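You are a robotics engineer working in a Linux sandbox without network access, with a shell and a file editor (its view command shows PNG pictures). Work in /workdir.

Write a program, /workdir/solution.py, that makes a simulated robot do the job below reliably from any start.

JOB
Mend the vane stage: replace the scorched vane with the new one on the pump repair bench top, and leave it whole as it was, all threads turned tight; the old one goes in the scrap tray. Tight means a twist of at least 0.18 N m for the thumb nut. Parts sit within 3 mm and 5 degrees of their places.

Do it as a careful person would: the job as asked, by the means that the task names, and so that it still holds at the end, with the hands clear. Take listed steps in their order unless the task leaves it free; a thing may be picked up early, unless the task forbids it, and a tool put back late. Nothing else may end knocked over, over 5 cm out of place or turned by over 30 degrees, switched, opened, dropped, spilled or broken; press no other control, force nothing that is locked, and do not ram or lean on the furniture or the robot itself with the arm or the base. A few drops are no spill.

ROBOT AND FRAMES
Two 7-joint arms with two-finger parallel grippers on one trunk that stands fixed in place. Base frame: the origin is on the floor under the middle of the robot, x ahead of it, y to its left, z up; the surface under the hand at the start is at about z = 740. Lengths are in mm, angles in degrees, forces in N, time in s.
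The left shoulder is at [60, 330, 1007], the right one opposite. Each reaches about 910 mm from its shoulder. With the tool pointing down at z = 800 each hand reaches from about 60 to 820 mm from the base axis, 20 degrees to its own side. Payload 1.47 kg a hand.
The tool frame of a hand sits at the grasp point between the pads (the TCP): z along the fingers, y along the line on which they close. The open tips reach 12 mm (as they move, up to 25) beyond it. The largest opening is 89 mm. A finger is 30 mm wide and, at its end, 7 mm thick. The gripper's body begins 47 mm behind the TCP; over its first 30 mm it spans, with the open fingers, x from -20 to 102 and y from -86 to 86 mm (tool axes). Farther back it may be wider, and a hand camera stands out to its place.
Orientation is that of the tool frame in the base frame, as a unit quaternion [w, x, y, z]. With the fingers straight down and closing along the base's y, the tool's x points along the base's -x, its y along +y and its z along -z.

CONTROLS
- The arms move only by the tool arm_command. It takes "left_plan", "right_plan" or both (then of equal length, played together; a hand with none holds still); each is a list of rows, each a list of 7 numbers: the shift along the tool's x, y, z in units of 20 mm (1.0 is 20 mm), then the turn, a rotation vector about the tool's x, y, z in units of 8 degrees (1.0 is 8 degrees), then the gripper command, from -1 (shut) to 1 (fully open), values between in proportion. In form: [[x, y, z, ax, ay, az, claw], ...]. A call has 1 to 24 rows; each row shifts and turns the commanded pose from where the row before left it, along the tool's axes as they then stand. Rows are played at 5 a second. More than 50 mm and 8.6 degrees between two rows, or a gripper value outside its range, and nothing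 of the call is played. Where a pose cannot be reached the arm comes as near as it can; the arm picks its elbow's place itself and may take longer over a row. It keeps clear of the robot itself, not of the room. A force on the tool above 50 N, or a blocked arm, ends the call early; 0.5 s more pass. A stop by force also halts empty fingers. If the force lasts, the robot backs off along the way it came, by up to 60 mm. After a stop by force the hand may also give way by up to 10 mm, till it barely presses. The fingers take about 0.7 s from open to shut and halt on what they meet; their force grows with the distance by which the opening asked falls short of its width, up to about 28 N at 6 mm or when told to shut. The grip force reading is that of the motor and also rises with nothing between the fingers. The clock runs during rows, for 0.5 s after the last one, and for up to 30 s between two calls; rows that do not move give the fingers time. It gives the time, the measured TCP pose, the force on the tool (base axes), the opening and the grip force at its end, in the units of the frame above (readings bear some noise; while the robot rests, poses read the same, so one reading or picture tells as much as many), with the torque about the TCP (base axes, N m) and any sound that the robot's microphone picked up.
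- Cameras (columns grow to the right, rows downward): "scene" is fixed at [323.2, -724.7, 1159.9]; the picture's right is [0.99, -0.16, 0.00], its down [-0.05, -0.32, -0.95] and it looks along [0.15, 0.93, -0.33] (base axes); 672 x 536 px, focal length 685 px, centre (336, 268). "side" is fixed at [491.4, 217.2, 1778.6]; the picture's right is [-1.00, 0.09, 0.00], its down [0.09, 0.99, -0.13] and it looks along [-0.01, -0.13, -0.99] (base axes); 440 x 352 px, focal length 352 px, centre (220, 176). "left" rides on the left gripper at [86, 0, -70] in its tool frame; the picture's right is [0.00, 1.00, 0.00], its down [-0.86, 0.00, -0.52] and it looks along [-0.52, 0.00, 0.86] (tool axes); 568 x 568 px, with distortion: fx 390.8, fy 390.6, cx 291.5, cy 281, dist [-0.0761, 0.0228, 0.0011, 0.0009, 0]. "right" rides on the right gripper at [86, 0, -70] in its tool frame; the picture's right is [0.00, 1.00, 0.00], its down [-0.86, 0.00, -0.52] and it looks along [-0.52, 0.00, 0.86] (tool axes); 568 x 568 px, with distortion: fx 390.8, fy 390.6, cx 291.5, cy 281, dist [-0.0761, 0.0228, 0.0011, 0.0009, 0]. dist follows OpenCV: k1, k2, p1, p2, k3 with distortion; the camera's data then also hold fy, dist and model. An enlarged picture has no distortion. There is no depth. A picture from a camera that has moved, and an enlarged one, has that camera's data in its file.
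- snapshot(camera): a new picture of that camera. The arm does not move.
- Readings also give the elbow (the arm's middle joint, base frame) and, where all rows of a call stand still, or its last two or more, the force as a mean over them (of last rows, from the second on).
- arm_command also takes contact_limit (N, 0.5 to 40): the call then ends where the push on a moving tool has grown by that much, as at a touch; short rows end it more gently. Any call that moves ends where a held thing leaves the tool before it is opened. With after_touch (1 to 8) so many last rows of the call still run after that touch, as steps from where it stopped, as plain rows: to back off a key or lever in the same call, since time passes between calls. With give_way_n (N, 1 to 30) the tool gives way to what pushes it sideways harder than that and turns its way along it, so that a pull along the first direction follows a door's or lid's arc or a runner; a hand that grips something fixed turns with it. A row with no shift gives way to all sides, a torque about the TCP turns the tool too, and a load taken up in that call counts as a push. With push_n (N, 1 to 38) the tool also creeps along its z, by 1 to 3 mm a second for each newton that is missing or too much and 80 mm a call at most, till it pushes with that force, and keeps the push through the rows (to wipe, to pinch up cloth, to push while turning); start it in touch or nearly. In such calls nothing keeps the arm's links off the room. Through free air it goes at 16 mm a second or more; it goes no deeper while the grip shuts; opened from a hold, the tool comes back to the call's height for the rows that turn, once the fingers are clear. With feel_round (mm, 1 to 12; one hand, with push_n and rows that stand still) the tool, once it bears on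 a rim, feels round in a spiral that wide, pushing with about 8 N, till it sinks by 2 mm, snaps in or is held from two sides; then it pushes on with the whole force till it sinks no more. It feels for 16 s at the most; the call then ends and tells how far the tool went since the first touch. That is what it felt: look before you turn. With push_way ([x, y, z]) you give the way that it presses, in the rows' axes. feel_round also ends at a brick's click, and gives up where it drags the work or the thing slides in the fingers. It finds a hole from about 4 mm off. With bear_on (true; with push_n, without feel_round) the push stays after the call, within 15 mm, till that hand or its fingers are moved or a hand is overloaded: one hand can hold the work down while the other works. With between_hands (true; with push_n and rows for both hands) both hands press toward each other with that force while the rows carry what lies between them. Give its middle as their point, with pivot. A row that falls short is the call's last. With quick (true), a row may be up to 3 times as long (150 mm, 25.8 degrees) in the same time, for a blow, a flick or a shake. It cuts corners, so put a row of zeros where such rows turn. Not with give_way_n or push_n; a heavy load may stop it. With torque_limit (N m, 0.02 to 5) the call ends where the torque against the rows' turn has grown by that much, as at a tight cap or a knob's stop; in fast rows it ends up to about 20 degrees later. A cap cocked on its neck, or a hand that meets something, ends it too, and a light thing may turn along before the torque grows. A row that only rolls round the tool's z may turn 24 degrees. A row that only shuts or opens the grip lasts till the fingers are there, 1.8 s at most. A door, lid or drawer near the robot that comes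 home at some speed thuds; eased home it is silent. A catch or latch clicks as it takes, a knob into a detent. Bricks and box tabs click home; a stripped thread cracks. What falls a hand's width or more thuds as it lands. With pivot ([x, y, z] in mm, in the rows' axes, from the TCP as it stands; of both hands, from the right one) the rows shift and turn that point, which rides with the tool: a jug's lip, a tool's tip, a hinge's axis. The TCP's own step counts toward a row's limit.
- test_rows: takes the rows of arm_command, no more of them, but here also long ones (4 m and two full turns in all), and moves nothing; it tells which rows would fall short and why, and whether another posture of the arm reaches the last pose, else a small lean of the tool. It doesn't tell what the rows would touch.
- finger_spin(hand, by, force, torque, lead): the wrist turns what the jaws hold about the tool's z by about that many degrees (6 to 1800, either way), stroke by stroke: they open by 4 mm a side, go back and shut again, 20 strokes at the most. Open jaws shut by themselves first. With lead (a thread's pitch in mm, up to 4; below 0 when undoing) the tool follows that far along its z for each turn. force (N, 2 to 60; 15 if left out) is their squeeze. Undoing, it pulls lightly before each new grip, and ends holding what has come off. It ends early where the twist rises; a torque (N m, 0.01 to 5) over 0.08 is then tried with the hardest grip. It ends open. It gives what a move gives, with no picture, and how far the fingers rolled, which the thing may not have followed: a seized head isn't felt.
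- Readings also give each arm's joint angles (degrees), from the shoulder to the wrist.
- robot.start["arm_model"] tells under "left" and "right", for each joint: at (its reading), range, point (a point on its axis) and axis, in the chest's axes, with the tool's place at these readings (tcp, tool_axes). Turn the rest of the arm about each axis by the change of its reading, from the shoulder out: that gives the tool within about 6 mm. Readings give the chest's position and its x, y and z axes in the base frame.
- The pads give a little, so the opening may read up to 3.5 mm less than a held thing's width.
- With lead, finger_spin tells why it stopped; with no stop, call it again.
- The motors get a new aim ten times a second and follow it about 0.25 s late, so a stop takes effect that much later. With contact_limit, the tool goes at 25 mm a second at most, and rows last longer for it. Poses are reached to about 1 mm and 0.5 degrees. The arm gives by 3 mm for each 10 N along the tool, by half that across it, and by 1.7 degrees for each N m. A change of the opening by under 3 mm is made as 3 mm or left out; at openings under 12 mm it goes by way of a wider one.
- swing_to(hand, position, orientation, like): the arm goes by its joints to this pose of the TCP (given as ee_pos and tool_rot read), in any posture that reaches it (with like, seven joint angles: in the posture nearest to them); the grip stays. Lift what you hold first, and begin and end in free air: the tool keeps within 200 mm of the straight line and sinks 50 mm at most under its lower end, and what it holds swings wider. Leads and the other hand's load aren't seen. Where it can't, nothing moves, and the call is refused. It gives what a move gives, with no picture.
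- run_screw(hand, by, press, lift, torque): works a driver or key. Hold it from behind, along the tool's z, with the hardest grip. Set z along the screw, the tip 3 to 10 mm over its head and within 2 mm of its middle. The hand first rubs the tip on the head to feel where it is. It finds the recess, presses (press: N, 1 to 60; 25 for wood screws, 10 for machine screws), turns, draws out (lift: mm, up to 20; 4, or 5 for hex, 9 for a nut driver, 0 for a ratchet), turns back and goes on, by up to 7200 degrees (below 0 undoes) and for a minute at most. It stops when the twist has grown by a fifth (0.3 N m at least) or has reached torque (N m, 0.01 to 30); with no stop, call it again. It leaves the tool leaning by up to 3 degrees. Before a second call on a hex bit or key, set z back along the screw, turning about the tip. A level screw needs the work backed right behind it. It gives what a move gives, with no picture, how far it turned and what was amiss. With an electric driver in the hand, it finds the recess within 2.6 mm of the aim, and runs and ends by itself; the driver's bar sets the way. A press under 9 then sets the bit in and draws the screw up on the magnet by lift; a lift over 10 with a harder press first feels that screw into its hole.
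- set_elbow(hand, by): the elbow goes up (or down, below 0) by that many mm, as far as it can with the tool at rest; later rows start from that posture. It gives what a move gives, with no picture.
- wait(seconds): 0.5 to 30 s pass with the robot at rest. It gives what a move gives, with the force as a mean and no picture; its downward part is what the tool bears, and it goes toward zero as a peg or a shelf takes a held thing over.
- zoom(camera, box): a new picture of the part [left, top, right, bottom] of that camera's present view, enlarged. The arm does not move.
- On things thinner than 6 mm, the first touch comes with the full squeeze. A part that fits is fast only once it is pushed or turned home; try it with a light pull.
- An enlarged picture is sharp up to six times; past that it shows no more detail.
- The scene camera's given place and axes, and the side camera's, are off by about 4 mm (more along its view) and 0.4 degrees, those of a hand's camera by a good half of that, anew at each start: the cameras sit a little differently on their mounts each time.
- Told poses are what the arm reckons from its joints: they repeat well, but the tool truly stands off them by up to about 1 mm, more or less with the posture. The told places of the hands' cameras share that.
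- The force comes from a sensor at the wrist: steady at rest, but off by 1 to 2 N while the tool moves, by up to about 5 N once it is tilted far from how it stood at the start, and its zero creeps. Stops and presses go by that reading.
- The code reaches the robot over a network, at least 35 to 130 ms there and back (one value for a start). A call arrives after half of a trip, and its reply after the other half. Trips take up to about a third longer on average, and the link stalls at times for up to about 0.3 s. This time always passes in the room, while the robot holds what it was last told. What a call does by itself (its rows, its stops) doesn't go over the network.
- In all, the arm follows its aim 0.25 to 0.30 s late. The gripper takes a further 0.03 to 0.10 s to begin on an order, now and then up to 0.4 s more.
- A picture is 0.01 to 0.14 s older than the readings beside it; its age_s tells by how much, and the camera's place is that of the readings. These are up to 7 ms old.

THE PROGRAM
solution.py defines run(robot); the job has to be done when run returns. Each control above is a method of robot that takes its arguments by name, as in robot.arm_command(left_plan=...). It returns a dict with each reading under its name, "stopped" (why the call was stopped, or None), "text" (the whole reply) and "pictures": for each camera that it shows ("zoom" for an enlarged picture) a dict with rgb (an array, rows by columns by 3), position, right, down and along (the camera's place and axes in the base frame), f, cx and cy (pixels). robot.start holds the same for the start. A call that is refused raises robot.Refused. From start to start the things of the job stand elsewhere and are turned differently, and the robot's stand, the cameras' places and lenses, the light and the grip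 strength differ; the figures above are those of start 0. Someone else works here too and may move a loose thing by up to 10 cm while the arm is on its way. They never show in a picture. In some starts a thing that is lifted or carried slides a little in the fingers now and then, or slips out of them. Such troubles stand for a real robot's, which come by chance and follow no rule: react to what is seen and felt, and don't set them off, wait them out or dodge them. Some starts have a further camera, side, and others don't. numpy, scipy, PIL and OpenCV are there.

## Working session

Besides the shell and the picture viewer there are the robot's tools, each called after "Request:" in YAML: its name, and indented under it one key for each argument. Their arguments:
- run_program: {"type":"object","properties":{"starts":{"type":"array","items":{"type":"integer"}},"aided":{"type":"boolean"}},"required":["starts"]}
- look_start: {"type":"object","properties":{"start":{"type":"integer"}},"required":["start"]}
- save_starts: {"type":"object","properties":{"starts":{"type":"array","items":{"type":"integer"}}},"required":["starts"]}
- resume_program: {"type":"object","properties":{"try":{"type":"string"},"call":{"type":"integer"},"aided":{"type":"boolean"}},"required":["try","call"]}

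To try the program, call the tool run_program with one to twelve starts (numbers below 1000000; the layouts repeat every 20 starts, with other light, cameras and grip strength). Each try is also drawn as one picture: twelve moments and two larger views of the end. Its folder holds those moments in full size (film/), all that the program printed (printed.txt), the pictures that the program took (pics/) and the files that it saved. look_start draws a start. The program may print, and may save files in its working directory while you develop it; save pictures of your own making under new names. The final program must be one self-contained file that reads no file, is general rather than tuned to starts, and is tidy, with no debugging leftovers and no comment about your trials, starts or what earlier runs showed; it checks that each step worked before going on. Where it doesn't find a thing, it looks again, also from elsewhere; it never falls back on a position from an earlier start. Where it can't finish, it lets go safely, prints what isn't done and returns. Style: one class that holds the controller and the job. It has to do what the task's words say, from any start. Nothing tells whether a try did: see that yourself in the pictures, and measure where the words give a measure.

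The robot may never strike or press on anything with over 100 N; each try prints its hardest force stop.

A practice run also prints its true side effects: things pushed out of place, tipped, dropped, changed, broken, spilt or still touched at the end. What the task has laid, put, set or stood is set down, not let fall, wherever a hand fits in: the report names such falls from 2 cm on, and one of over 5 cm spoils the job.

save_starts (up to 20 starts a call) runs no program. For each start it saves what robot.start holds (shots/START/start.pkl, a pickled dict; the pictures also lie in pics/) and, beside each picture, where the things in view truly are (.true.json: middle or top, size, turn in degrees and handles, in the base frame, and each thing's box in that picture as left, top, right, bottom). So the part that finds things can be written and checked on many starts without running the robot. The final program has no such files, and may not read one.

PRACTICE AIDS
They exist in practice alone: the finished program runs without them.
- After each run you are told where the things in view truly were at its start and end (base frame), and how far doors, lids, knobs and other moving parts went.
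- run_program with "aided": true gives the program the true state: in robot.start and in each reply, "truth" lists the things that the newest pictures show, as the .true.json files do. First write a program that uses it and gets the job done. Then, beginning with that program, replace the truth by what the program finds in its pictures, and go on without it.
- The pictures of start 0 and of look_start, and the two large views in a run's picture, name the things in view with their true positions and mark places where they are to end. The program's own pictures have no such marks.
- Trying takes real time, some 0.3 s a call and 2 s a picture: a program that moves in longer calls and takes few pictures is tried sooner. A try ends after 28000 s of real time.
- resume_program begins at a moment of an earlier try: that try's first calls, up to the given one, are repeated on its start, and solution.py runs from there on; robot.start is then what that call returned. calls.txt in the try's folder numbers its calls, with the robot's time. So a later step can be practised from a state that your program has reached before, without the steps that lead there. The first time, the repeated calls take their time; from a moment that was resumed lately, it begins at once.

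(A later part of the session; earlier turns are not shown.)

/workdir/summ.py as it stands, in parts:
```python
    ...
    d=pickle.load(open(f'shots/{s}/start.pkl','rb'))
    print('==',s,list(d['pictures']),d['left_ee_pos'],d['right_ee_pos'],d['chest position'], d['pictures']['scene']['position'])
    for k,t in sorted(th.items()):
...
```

View /workdir/m_scene0.png

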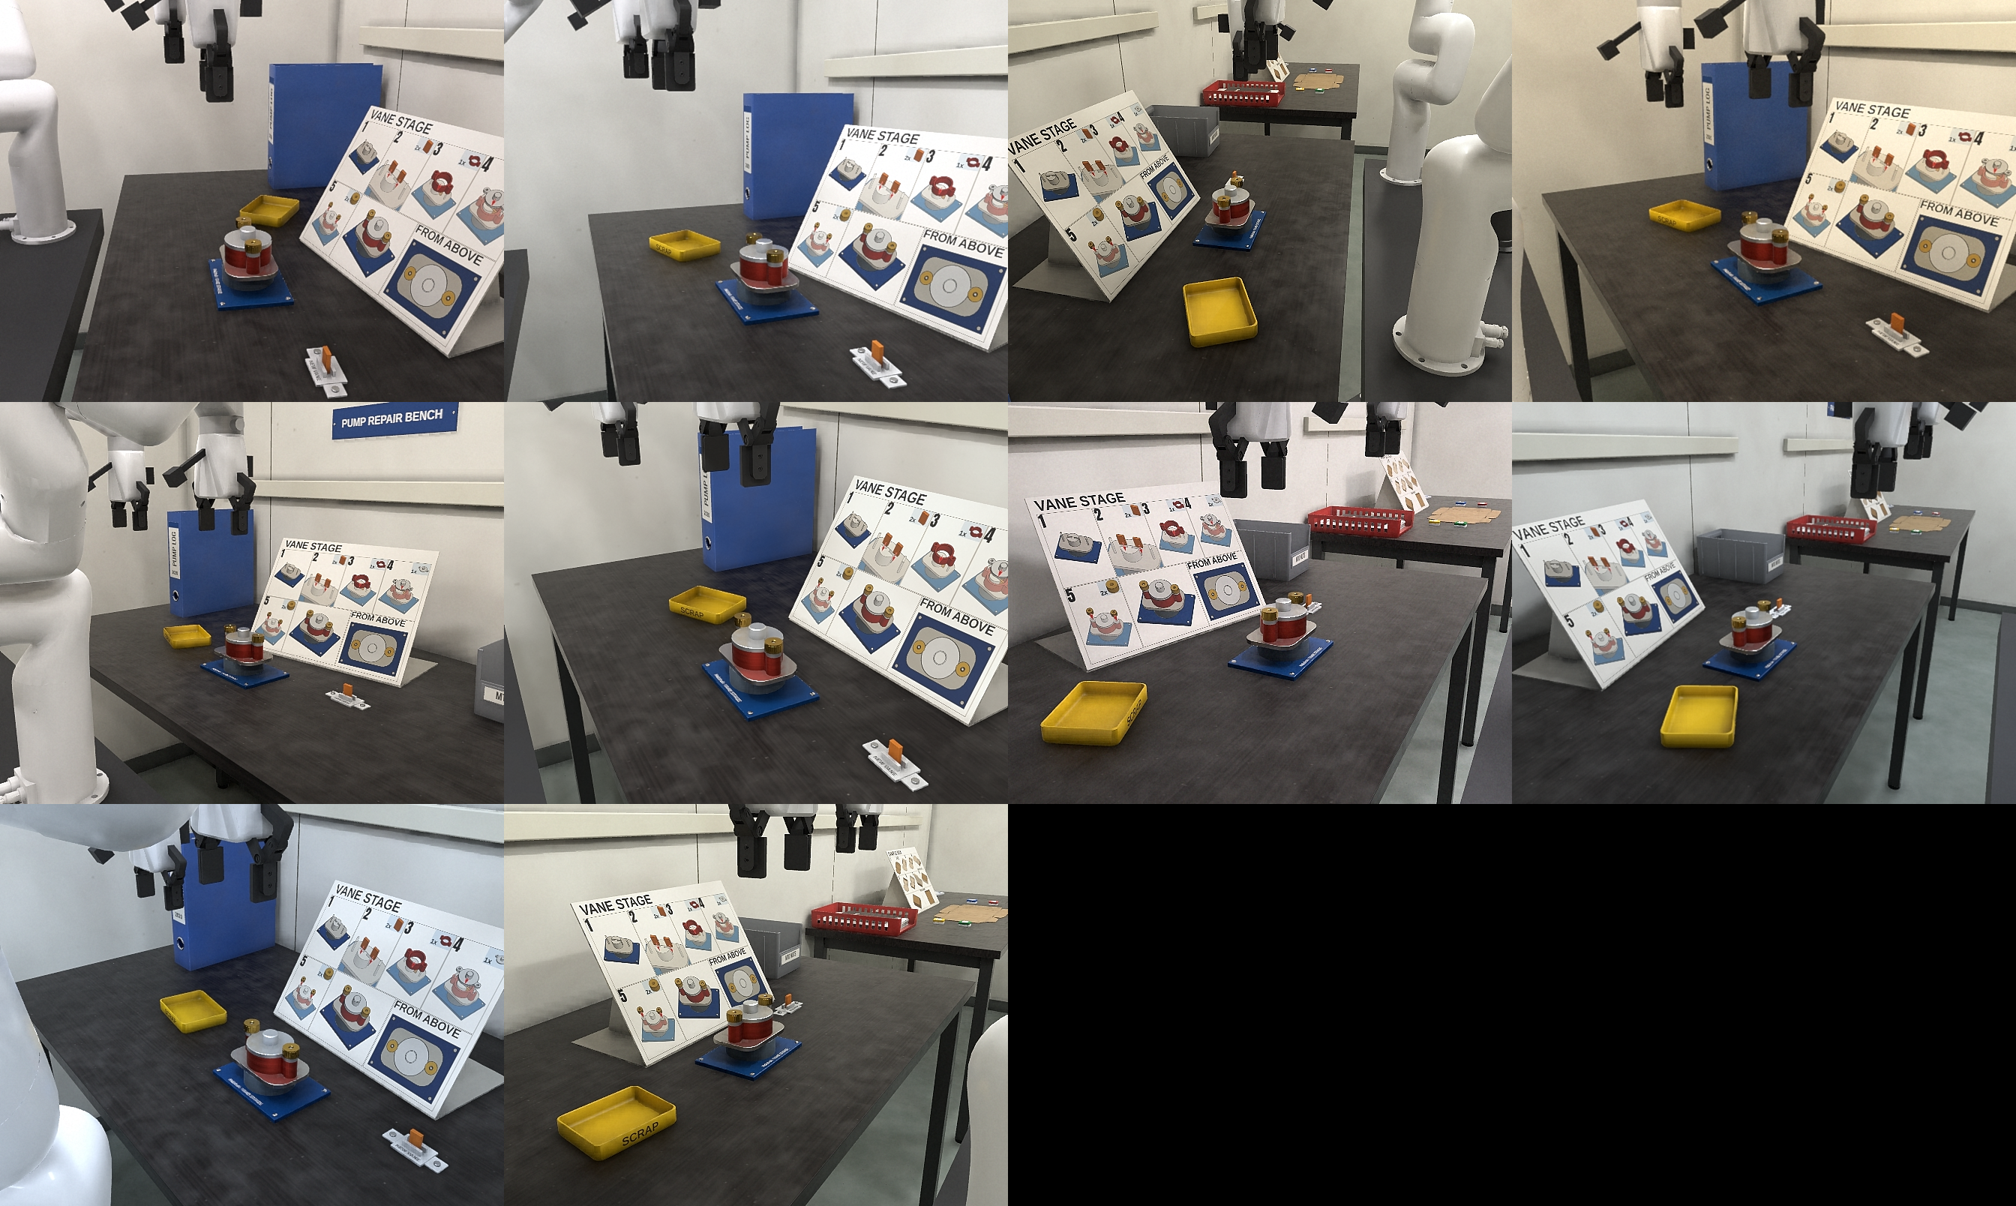

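View /workdir/m_right0.png

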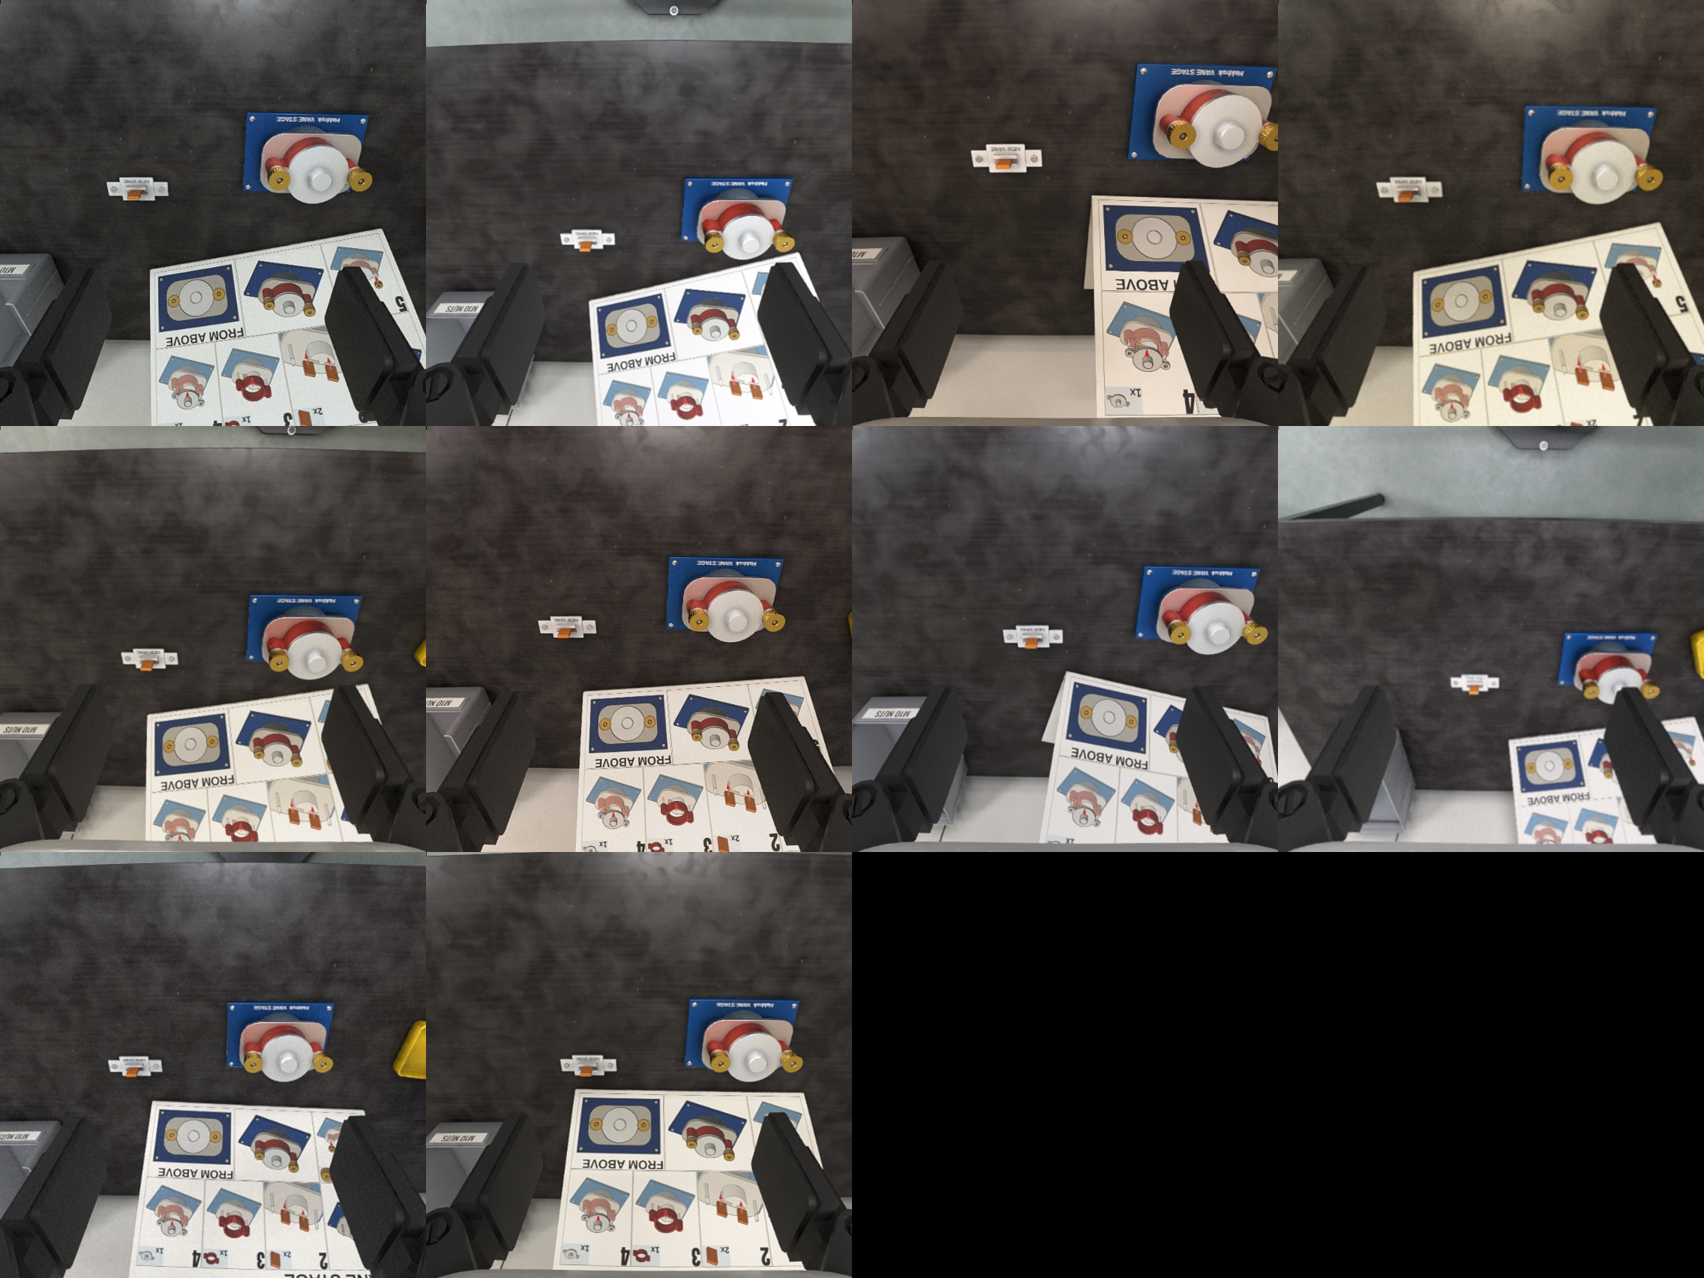

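View /workdir/m_left1.png

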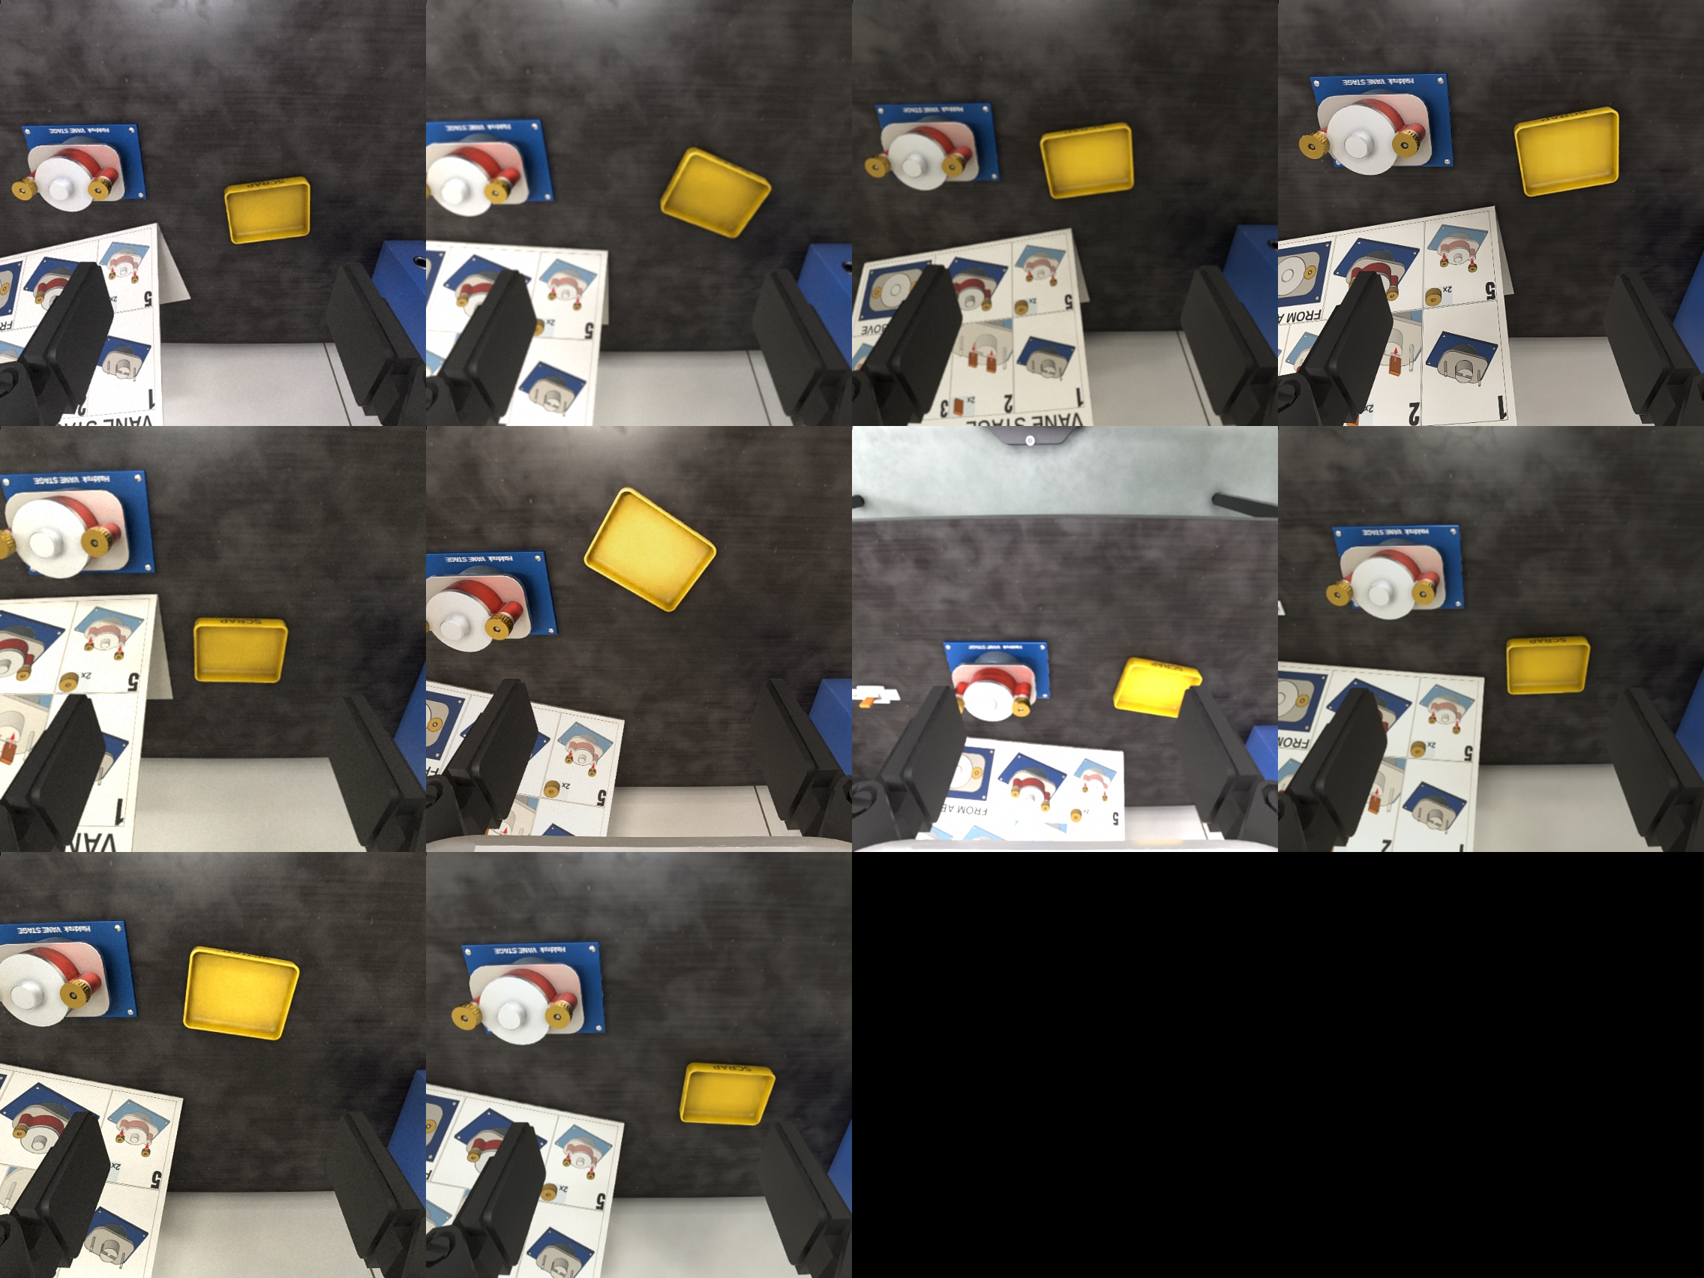

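```bash
cd /workdir; mkdir -p dev; cat > dev/base.py <<'E'
import numpy as np, cv2, pickle
from scipy.spatial.transform import Rotation as Rot
np.set_printoptions(precision=2,suppress=True,linewidth=160)
DOWN=np.diag([-1.,1.,-1.])
def Rz(a): return Rot.from_euler('z',a,degrees=True).as_matrix()
def Ry(a): return Rot.from_euler('y',a,degrees=True).as_matrix()
def Rx(a): return Rot.from_euler('x',a,degrees=True).as_matrix()
class B:
    def __init__(s,robot):
        s.r=robot; s.st=robot.start
        s.g={h:(2*s.st[h+'_grip_width']/89-1) for h in('left','right')}
        for h in s.g:
            if s.g[h]>0.95: s.g[h]=1.
            if s.st[h+'_gripper_force']>8: s.g[h]=-1.
        s.n=0
    def pos(s,h): return np.array(s.st[h+'_ee_pos'],float)
    def rot(s,h):
        q=s.st[h+'_tool_rot']; return Rot.from_quat([q[1],q[2],q[3],q[0]]).as_matrix()
    def call(s,name,**k):
        r=getattr(s.r,name)(**k)
        if 'left_ee_pos' in r: s.st=r
        return r
    def rep(s,h,tag=''):
        r=s.st
        print(tag,'t',r['time_s'],'p',s.pos(h),'rv',Rot.from_matrix(s.rot(h)@DOWN.T).as_rotvec(degrees=True),'F',r[h+'_ft_force'],'T',r[h+'_wrist_torque'],'w',r[h+'_grip_width'],r[h+'_gripper_force'],'J',r[h+'_joint angles'],'stop',r['stopped'])
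    def rows(s,h,p,R,step=35,astep=8,p0=None,R0=None):
        if p0 is None: p0=s.pos(h); R0=s.rot(h)
        if R is None: R=R0
        p=np.array(p,float)
        rv=Rot.from_matrix(R0.T@R).as_rotvec(degrees=True)
        n=int(max(1,np.ceil(np.linalg.norm(p-p0)/step),np.ceil(np.linalg.norm(rv)/astep)))
        out=[];Rc=R0
        dR=Rot.from_rotvec(rv/n,degrees=True).as_matrix()
        for i in range(n):
            out.append([*(Rc.T@(p-p0)/n/20),*(rv/n/8),s.g[h]]);Rc=Rc@dR
        return [[float(v) for v in r] for r in out]
    def move(s,h,p,R=None,step=35,tag='',**k):
        rows=s.rows(h,p,R,step)
        for i in range(0,len(rows),24):
            r=s.call('arm_command',**{h+'_plan':rows[i:i+24]},**k)
            if r['stopped']: break
        s.rep(h,tag+' move->%s'%np.array(p,float))
        return r
    def grip(s,h,w):
        s.g[h]=float(np.clip(2*w/89-1,-1,1))
        r=s.call('arm_command',**{h+'_plan':[[0,0,0,0,0,0,s.g[h]]]})
        s.rep(h,'grip %s'%w); return r
    def snap(s,c,name=None,box=None):
        if box is None: r=s.r.snapshot(camera=c); p=r['pictures'][c]
        else: r=s.r.zoom(camera=c,box=list(box)); p=r['pictures']['zoom']
        if name:
            pickle.dump(dict(pic=p,st={k:v for k,v in s.st.items() if k!='pictures'},truth=r.get('truth')),open(name+'.pkl','wb'))
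        print('snap',name,p['rgb'].shape,{k:v for k,v in p.items() if k!='rgb'})
        return p
E
cat > dev/e1.py <<'E'
def run(robot):
    b=B(robot);h='right'
    print(robot.start.get('truth'))
    S=np.array([446,50,0.])
    b.move('left',[300,400,1050],DOWN)
    b.move(h,[470,20,1080],DOWN@Ry(-20))
    r=b.st;print(r['text'],list(r['pictures']))
    b.snap(h,'leaf')
    b.snap('scene','leafz',[400,140,672,480])
    b.snap('scene','stagez',[270,280,400,420])
    b.move(h,[446+20,50,900],DOWN)
    b.snap(h,'s1')
    b.snap(h,'s1z',[150,100,430,380])
    b.move(h,[446,50,860],DOWN)
    b.snap(h,'s2')
    b.move(h,[446,50,920],DOWN)
    b.move(h,[506,-200,920],DOWN)
    b.move(h,[506,-200,810],DOWN)
    b.snap(h,'v1')
    b.snap(h,'v1z',[190,150,390,350])
    b.snap('scene','vanez',[390,440,490,535])
E
cat dev/base.py dev/e1.py > solution.py
```

```text
(no output)
```

Request:
run_program:
  starts: [0]
  aided: true

```text
start 0: the program ran to its end; ended at 13 s after 16 calls; force stops 0; side effects: none; picture: runs/002_start0/film.png
truly, at the start (base frame, mm): vane middle [506.0, -200.0, 758.0], turned -90.0 degrees; stator ring middle [446.0, 50.0, 801.0], turned -90.0 degrees; end cover middle [446.0, 50.0, 828.0], turned -90.0 degrees; thumb nut middle [446.0, 100.0, 830.0], turned -90.0 degrees; thumb nut middle [446.0, 0.0, 830.0], turned -90.0 degrees; scrap top [547.0, 359.0, 744.0], turned -123.0 degrees; vane stage leaflet middle [719.0, 28.0, 873.0], turned -77.0 degrees; scrap tray middle [547.0, 359.0, 752.0], turned -123.0 degrees
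truly, at the end (base frame, mm): vane middle [506.0, -200.0, 758.0], turned -90.0 degrees; stator ring middle [446.0, 50.0, 801.0], turned -90.0 degrees; end cover middle [446.0, 50.0, 828.0], turned -90.0 degrees; thumb nut middle [446.0, 100.0, 830.0], turned -90.0 degrees; thumb nut middle [446.0, 0.0, 830.0], turned -90.0 degrees; scrap top [547.0, 359.0, 744.0], turned -123.0 degrees; vane stage leaflet middle [719.0, 28.0, 873.0], turned -77.0 degrees; parts bin middle [756.0, -450.0, 802.0], turned -88.0 degrees; scrap tray middle [547.0, 359.0, 752.0], turned -123.0 degrees
 F [0.2, 0.0, -0.3] T [-0.01, 0.03, 0.0] w 88.8 0.1 J [38.2, 19.8, 5.4, 103.0, -1.8, 56.8, -135.7] stop None
snap s1 (568, 568, 3) {'position': array([381.4,  50. , 968.5]), 'right': array([0.  , 1.  , 0.01]), 'down': array([ 0.85, -0.01,  0.52]), 'along': array([ 0.52,  0.01, -0.85]), 'f': 390.8, 'cx': 291.5, 'cy': 281.0, 'fy': 390.6, 'dist': array([-0.08,  0.02,  0.  ,  0.  ,  0.  ]), 'model': 'radial', 'age_s': 0.053}
snap s1z (568, 568, 3) {'position': array([381.4,  50. , 968.5]), 'right': array([0.  , 1.  , 0.01]), 'down': array([ 0.85, -0.01,  0.52]), 'along': array([ 0.52,  0.01, -0.85]), 'f': 772.2, 'cx': 287.4, 'cy': 368.7, 'age_s': 0.053}
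 move->[446.  50. 860.] t 7.8 p [445.9  50.2 859.9] rv [ 0.11 -0.11  0.  ] F [0.1, 0.2, -0.2] T [-0.05, 0.02, 0.01] w 88.8 0.1 J [39.1, 20.4, 6.0, 108.9, -2.7, 50.7, -133.5] stop None
snap s2 (568, 568, 3) {'position': array([361.2,  50.6, 929.4]), 'right': array([0., 1., 0.]), 'down': array([ 0.85, -0.  ,  0.52]), 'along': array([ 0.52,  0.  , -0.85]), 'f': 390.8, 'cx': 291.5, 'cy': 281.0, 'fy': 390.6, 'dist': array([-0.08,  0.02,  0.  ,  0.  ,  0.  ]), 'model': 'radial', 'age_s': 0.028}
 move->[446.  50. 920.] t 8.9 p [445.8  50.1 919.1] rv [-0.23  0.23  0.11] F [-0.4, 0.2, -0.6] T [-0.05, -0.05, 0.0] w 88.8 0.1 J [38.4, 16.4, 6.9, 104.2, -2.2, 59.9, -133.9] stop None
 move->[ 506. -200.  920.] t 11.2 p [ 507.  -199.5  921.5] rv [-0.11 -0.23  0.11] F [0.1, 0.2, 0.3] T [-0.03, 0.02, 0.0] w 88.8 0.0 J [19.9, 2.0, -3.6, 122.5, 0.0, 55.3, -163.8] stop None
 move->[ 506. -200.  810.] t 12.7 p [ 504.5 -200.   810.4] rv [-0.11  0.23  0.11] F [0.4, 0.0, 0.2] T [0.0, 0.07, 0.01] w 88.8 0.1 J [23.9, 13.1, -7.7, 129.3, 2.8, 38.0, -165.8] stop None
snap v1 (568, 568, 3) {'position': array([ 420.1, -200.1,  879.9]), 'right': array([-0.,  1., -0.]), 'down': array([0.86, 0.  , 0.52]), 'along': array([ 0.52,  0.  , -0.86]), 'f': 390.8, 'cx': 291.5, 'cy': 281.0, 'fy': 390.6, 'dist': array([-0.08,  0.02,  0.  ,  0.  ,  0.  ]), 'model': 'radial', 'age_s': 0.054}
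snap v1z (568, 568, 3) {'position': array([ 420.4, -200.1,  879.8]), 'right': array([-0.,  1.,  0.]), 'down': array([0.86, 0.  , 0.52]), 'along': array([ 0.52,  0.  , -0.86]), 'f': 1094.3, 'cx': 288.4, 'cy': 373.0, 'age_s': 0.02}
snap vanez (536, 672, 3) {'position': array([ 323.2, -724.7, 1159.9]), 'right': array([ 0.99, -0.16,  0.  ]), 'down': array([-0.05, -0.32, -0.95]), 'along': array([ 0.15,  0.93, -0.33]), 'f': 3865.4, 'cx': -250.8, 'cy': -970.4, 'age_s': 0.106}
```

```bash
cd /workdir; ls -R runs/002_start0; cat runs/002_start0/calls.txt | cut -c1-200; grep -v '^snap' runs/002_start0/printed.txt | cut -c1-260
cat > dev/mos.py <<'E'
import sys,pickle,cv2,numpy as np
from PIL import Image
def load(f):
    if f.endswith('.pkl'): return pickle.load(open(f,'rb'))['pic']['rgb']
    return np.array(Image.open(f).convert('RGB'))
def mos(ims,out,cols=3,size=568,names=None):
    rows=(len(ims)+cols-1)//cols
    W=np.zeros((rows*size,min(cols,len(ims))*size,3),np.uint8)
    for i,im in enumerate(ims):
        k=size/max(im.shape[:2]); im=cv2.resize(np.ascontiguousarray(im),None,fx=k,fy=k,interpolation=cv2.INTER_AREA if k<1 else cv2.INTER_CUBIC)[:size,:size].copy()
        if names: cv2.putText(im,names[i],(4,14),0,0.45,(0,255,0),1)
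        W[i//cols*size:i//cols*size+im.shape[0],i%cols*size:i%cols*size+im.shape[1]]=im
    Image.fromarray(W).save(out)
if __name__=='__main__':
    out,cols,size=sys.argv[1],int(sys.argv[2]),int(sys.argv[3]); fs=sys.argv[4:]
    mos([load(f) for f in fs],out,cols,size,['/'.join(f.split('/')[-3:]).replace('runs/','').replace('pics/','') for f in fs])
E
```

```text
runs/002_start0:
calls.txt
film
film.png
leaf.pkl
leafz.pkl
pics
printed.txt
s1.pkl
s1z.pkl
s2.pkl
solution.py
stagez.pkl
v1.pkl
v1z.pkl
vanez.pkl

runs/002_start0/film:
00_0s.png
01_0s.png
02_7s.png
03_7s.png
04_7s.png
05_7s.png
06_13s.png
07_13s.png
08_13s.png
09_13s.png
10_13s.png
11_13s.png

runs/002_start0/pics:
000_left.json
000_left.png
000_right.json
000_right.png
000_scene.json
000_scene.png
000_side.json
000_side.png
003_right.json
003_right.png
004_zoom.json
004_zoom.png
005_zoom.json
005_zoom.png
008_right.json
008_right.png
009_zoom.json
009_zoom.png
011_right.json
011_right.png
016_right.json
016_right.png
017_zoom.json
017_zoom.png
018_zoom.json
018_zoom.png
1 2.2 s arm_command
2 3.6 s arm_command
3 3.7 s snapshot
4 3.8 s zoom
5 3.9 s zoom
6 6.5 s arm_command
7 6.6 s snapshot
8 6.7 s zoom
9 7.8 s arm_command
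10 7.9 s snapshot
11 8.9 s arm_command
12 11.2 s arm_command
13 12.7 s arm_command
14 12.8 s snapshot
15 12.9 s zoom
16 13.0 s zoom
[{'name': 'vane', 'centre': [506.0, -200.0, 758.0], 'size': [18.0, 6.0, 29.0], 'yaw': -90.0, 'tilt': 0, 'foot_top_z': [744.0, 773.0]}, {'name': 'stator ring', 'centre': [446.0, 50.0, 801.0], 'size': [122.0, 78.0, 30.0], 'yaw': -90.0, 'tilt': 0, 'foot_top_z': [
 move->[ 300.  400. 1050.] t 2.2 p [ 299.4  399.9 1049.8] rv [0. 0. 0.] F [-0.1, 0.2, 0.5] T [-0.03, -0.02, 0.0] w 88.8 0.1 J [47.0, -63.8, -34.8, 138.1, -31.3, 99.5, -155.7] stop None
 move->[ 470.   20. 1080.] t 3.6 p [ 470.4   20.  1081.2] rv [ -0.35 -19.81  -0.12] F [0.2, 0.1, 0.1] T [-0.02, 0.02, 0.0] w 88.8 0.0 J [42.5, 0.5, 3.5, 102.6, -16.0, 64.0, -128.5] stop None
time_s: 3.6
left_ee_pos: [299.6, 399.6, 1050.2]
left_tool_rot: [0.0, 0.0, 1.0, 0.001]
left_ft_force: [0.1, -0.2, 0.4]
left_wrist_torque: [0.02, 0.01, 0.0]
left_grip_width: 88.8
left_gripper_force: 0.0
left_joint angles: [47.1, -63.7, -34.7, 138.0, -31.3, 99.5, -155.7]
left_elbow: [-83.9, 529.1, 1175.1]
right_ee_pos: [470.4, 20.0, 1081.2]
right_tool_rot: [0.172, 0.001, 0.985, -0.003]
right_ft_force: [0.2, 0.1, 0.1]
right_wrist_torque: [-0.02, 0.02, 0.0]
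right_grip_width: 88.8
right_gripper_force: 0.0
right_joint angles: [42.5, 0.5, 3.5, 102.6, -16.0, 64.0, -128.5]
right_elbow: [98.0, -291.0, 1299.8]
right joints allow a turn about the tool's z of: [300.0, -40.0]
chest position: [-0.0, 0.1, 1007.1]
chest axes: [[1.0, 0.0, 0.0], [0.0, 1.0, 0.0001], [0.0, -0.0001, 1.0]] []
 move->[466.  50. 900.] t 6.5 p [466.2  50.5 899.7] rv [ 0.57 -0.23  0.  ] F [0.2, 0.0, -0.3] T [-0.01, 0.03, 0.0] w 88.8 0.1 J [38.2, 19.8, 5.4, 103.0, -1.8, 56.8, -135.7] stop None
 move->[446.  50. 860.] t 7.8 p [445.9  50.2 859.9] rv [ 0.11 -0.11  0.  ] F [0.1, 0.2, -0.2] T [-0.05, 0.02, 0.01] w 88.8 0.1 J [39.1, 20.4, 6.0, 108.9, -2.7, 50.7, -133.5] stop None
 move->[446.  50. 920.] t 8.9 p [445.8  50.1 919.1] rv [-0.23  0.23  0.11] F [-0.4, 0.2, -0.6] T [-0.05, -0.05, 0.0] w 88.8 0.1 J [38.4, 16.4, 6.9, 104.2, -2.2, 59.9, -133.9] stop None
 move->[ 506. -200.  920.] t 11.2 p [ 507.  -199.5  921.5] rv [-0.11 -0.23  0.11] F [0.1, 0.2, 0.3] T [-0.03, 0.02, 0.0] w 88.8 0.0 J [19.9, 2.0, -3.6, 122.5, 0.0, 55.3, -163.8] stop None
 move->[ 506. -200.  810.] t 12.7 p [ 504.5 -200.   810.4] rv [-0.11  0.23  0.11] F [0.4, 0.0, 0.2] T [0.0, 0.07, 0.01] w 88.8 0.1 J [23.9, 13.1, -7.7, 129.3, 2.8, 38.0, -165.8] stop None
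```

```bash
cd /workdir; R=runs/002_start0; python3 dev/mos.py v.png 3 600 $R/{leaf,stagez,s1z,s2,v1z,vanez}.pkl
```

```text
(no output)
```

View /workdir/v.png

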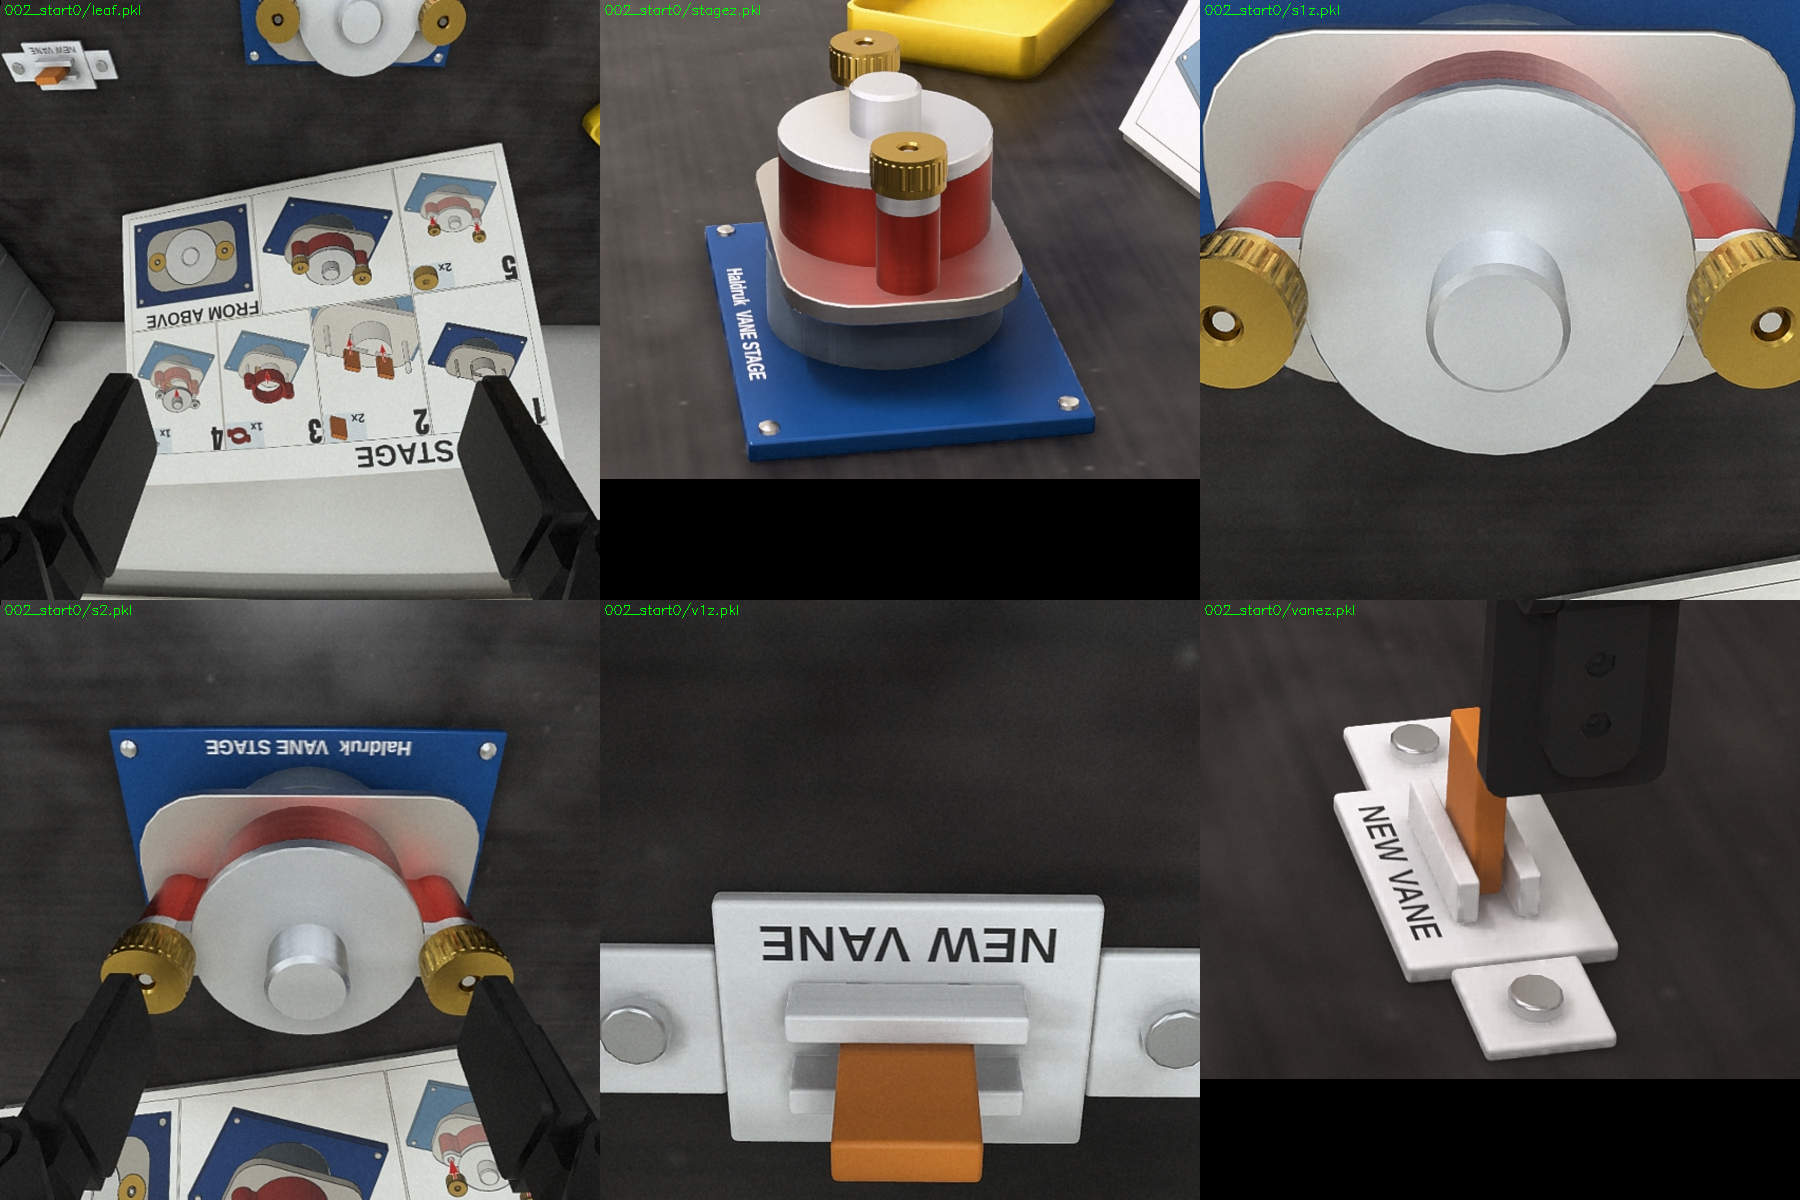

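```bash
cd /workdir; cat > dev/e1.py <<'E'
def run(robot):
    b=B(robot);h='right'
    b.move('left',[300,400,1050],DOWN)
    b.move(h,[560,20,1010],DOWN@Ry(-20))
    p=b.snap(h,'leaf')
    for i,bx in enumerate([[280,200,440,360],[130,200,290,360],[400,180,560,340],[0,210,160,370]]):
        b.snap(h,'z%d'%i,bx)
    b.snap('scene','z4',[455,170,575,290])
    b.snap('scene','z5',[560,190,672,310])
E
cat dev/base.py dev/e1.py > solution.py
```

```text
(no output)
```

Request:
run_program:
  starts: [0]
  aided: true

```text
start 0: the program ran to its end; ended at 5 s after 9 calls; force stops 0; side effects: none; picture: runs/003_start0/film.png
truly, at the start (base frame, mm): vane middle [506.0, -200.0, 758.0], turned -90.0 degrees; stator ring middle [446.0, 50.0, 801.0], turned -90.0 degrees; end cover middle [446.0, 50.0, 828.0], turned -90.0 degrees; thumb nut middle [446.0, 100.0, 830.0], turned -90.0 degrees; thumb nut middle [446.0, 0.0, 830.0], turned -90.0 degrees; scrap top [547.0, 359.0, 744.0], turned -123.0 degrees; vane stage leaflet middle [719.0, 28.0, 873.0], turned -77.0 degrees; scrap tray middle [547.0, 359.0, 752.0], turned -123.0 degrees
truly, at the end (base frame, mm): vane middle [506.0, -200.0, 758.0], turned -90.0 degrees; stator ring middle [446.0, 50.0, 801.0], turned -90.0 degrees; end cover middle [446.0, 50.0, 828.0], turned -90.0 degrees; thumb nut middle [446.0, 100.0, 830.0], turned -90.0 degrees; thumb nut middle [446.0, 0.0, 830.0], turned -90.0 degrees; scrap top [547.0, 359.0, 744.0], turned -123.0 degrees; vane stage leaflet middle [719.0, 28.0, 873.0], turned -77.0 degrees; scrap tray middle [547.0, 359.0, 752.0], turned -123.0 degrees
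 move->[ 300.  400. 1050.] t 2.2 p [ 299.4  399.9 1049.8] rv [0. 0. 0.] F [-0.1, 0.2, 0.5] T [-0.03, -0.02, 0.0] w 88.8 0.1 J [47.0, -63.8, -34.8, 138.1, -31.3, 99.5, -155.7] stop None
 move->[ 560.   20. 1010.] t 4.3 p [ 560.6   19.4 1009.3] rv [  0.   -19.92  -0.12] F [-0.4, 0.3, -0.2] T [-0.04, -0.07, -0.01] w 88.8 0.0 J [39.9, 14.4, -1.4, 97.2, -14.9, 53.5, -133.9] stop None
snap leaf (568, 568, 3) {'position': array([ 457.2,   19.7, 1045.6]), 'right': array([0., 1., 0.]), 'down': array([ 0.63, -0.  ,  0.78]), 'along': array([ 0.78, -0.  , -0.63]), 'f': 390.8, 'cx': 291.5, 'cy': 281.0, 'fy': 390.6, 'dist': array([-0.08,  0.02,  0.  ,  0.  ,  0.  ]), 'model': 'radial', 'age_s': 0.049}
snap z0 (568, 568, 3) {'position': array([ 457.2,   19.6, 1045.9]), 'right': array([0., 1., 0.]), 'down': array([ 0.63, -0.  ,  0.78]), 'along': array([ 0.78, -0.  , -0.63]), 'f': 1368.5, 'cx': 40.6, 'cy': 287.9, 'age_s': 0.025}
snap z1 (568, 568, 3) {'position': array([ 457.1,   19.6, 1045.7]), 'right': array([0., 1., 0.]), 'down': array([ 0.63, -0.  ,  0.78]), 'along': array([ 0.78, -0.  , -0.63]), 'f': 1362.6, 'cx': 573.1, 'cy': 287.9, 'age_s': 0.026}
snap z2 (568, 568, 3) {'position': array([ 457. ,   19.6, 1045.7]), 'right': array([0., 1., 0.]), 'down': array([ 0.63, -0.  ,  0.78]), 'along': array([ 0.78, -0.  , -0.63]), 'f': 1311.9, 'cx': -366.3, 'cy': 358.2, 'age_s': 0.026}
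snap z3 (568, 568, 3) {'position': array([ 457. ,   19.6, 1045.7]), 'right': array([0., 1., 0.]), 'down': array([ 0.63, -0.  ,  0.78]), 'along': array([ 0.78, -0.  , -0.63]), 'f': 1293.9, 'cx': 1007.5, 'cy': 253.8, 'age_s': 0.026}
snap z4 (536, 672, 3) {'position': array([ 323.2, -724.7, 1159.9]), 'right': array([ 0.99, -0.16,  0.  ]), 'down': array([-0.05, -0.32, -0.95]), 'along': array([ 0.15,  0.93, -0.33]), 'f': 3060.1, 'cx': -463.5, 'cy': 437.7, 'age_s': 0.078}
snap z5 (536, 672, 3) {'position': array([ 323.2, -724.7, 1159.9]), 'right': array([ 0.99, -0.16,  0.  ]), 'down': array([-0.05, -0.32, -0.95]), 'along': array([ 0.15,  0.93, -0.33]), 'f': 3060.1, 'cx': -828.8, 'cy': 348.4, 'age_s': 0.055}
```

```bash
cd /workdir; R=$(ls -d runs/* | tail -1); python3 dev/mos.py v.png 3 560 $R/{z0,z1,z2,z3,z4,z5}.pkl
```

```text
(no output)
```

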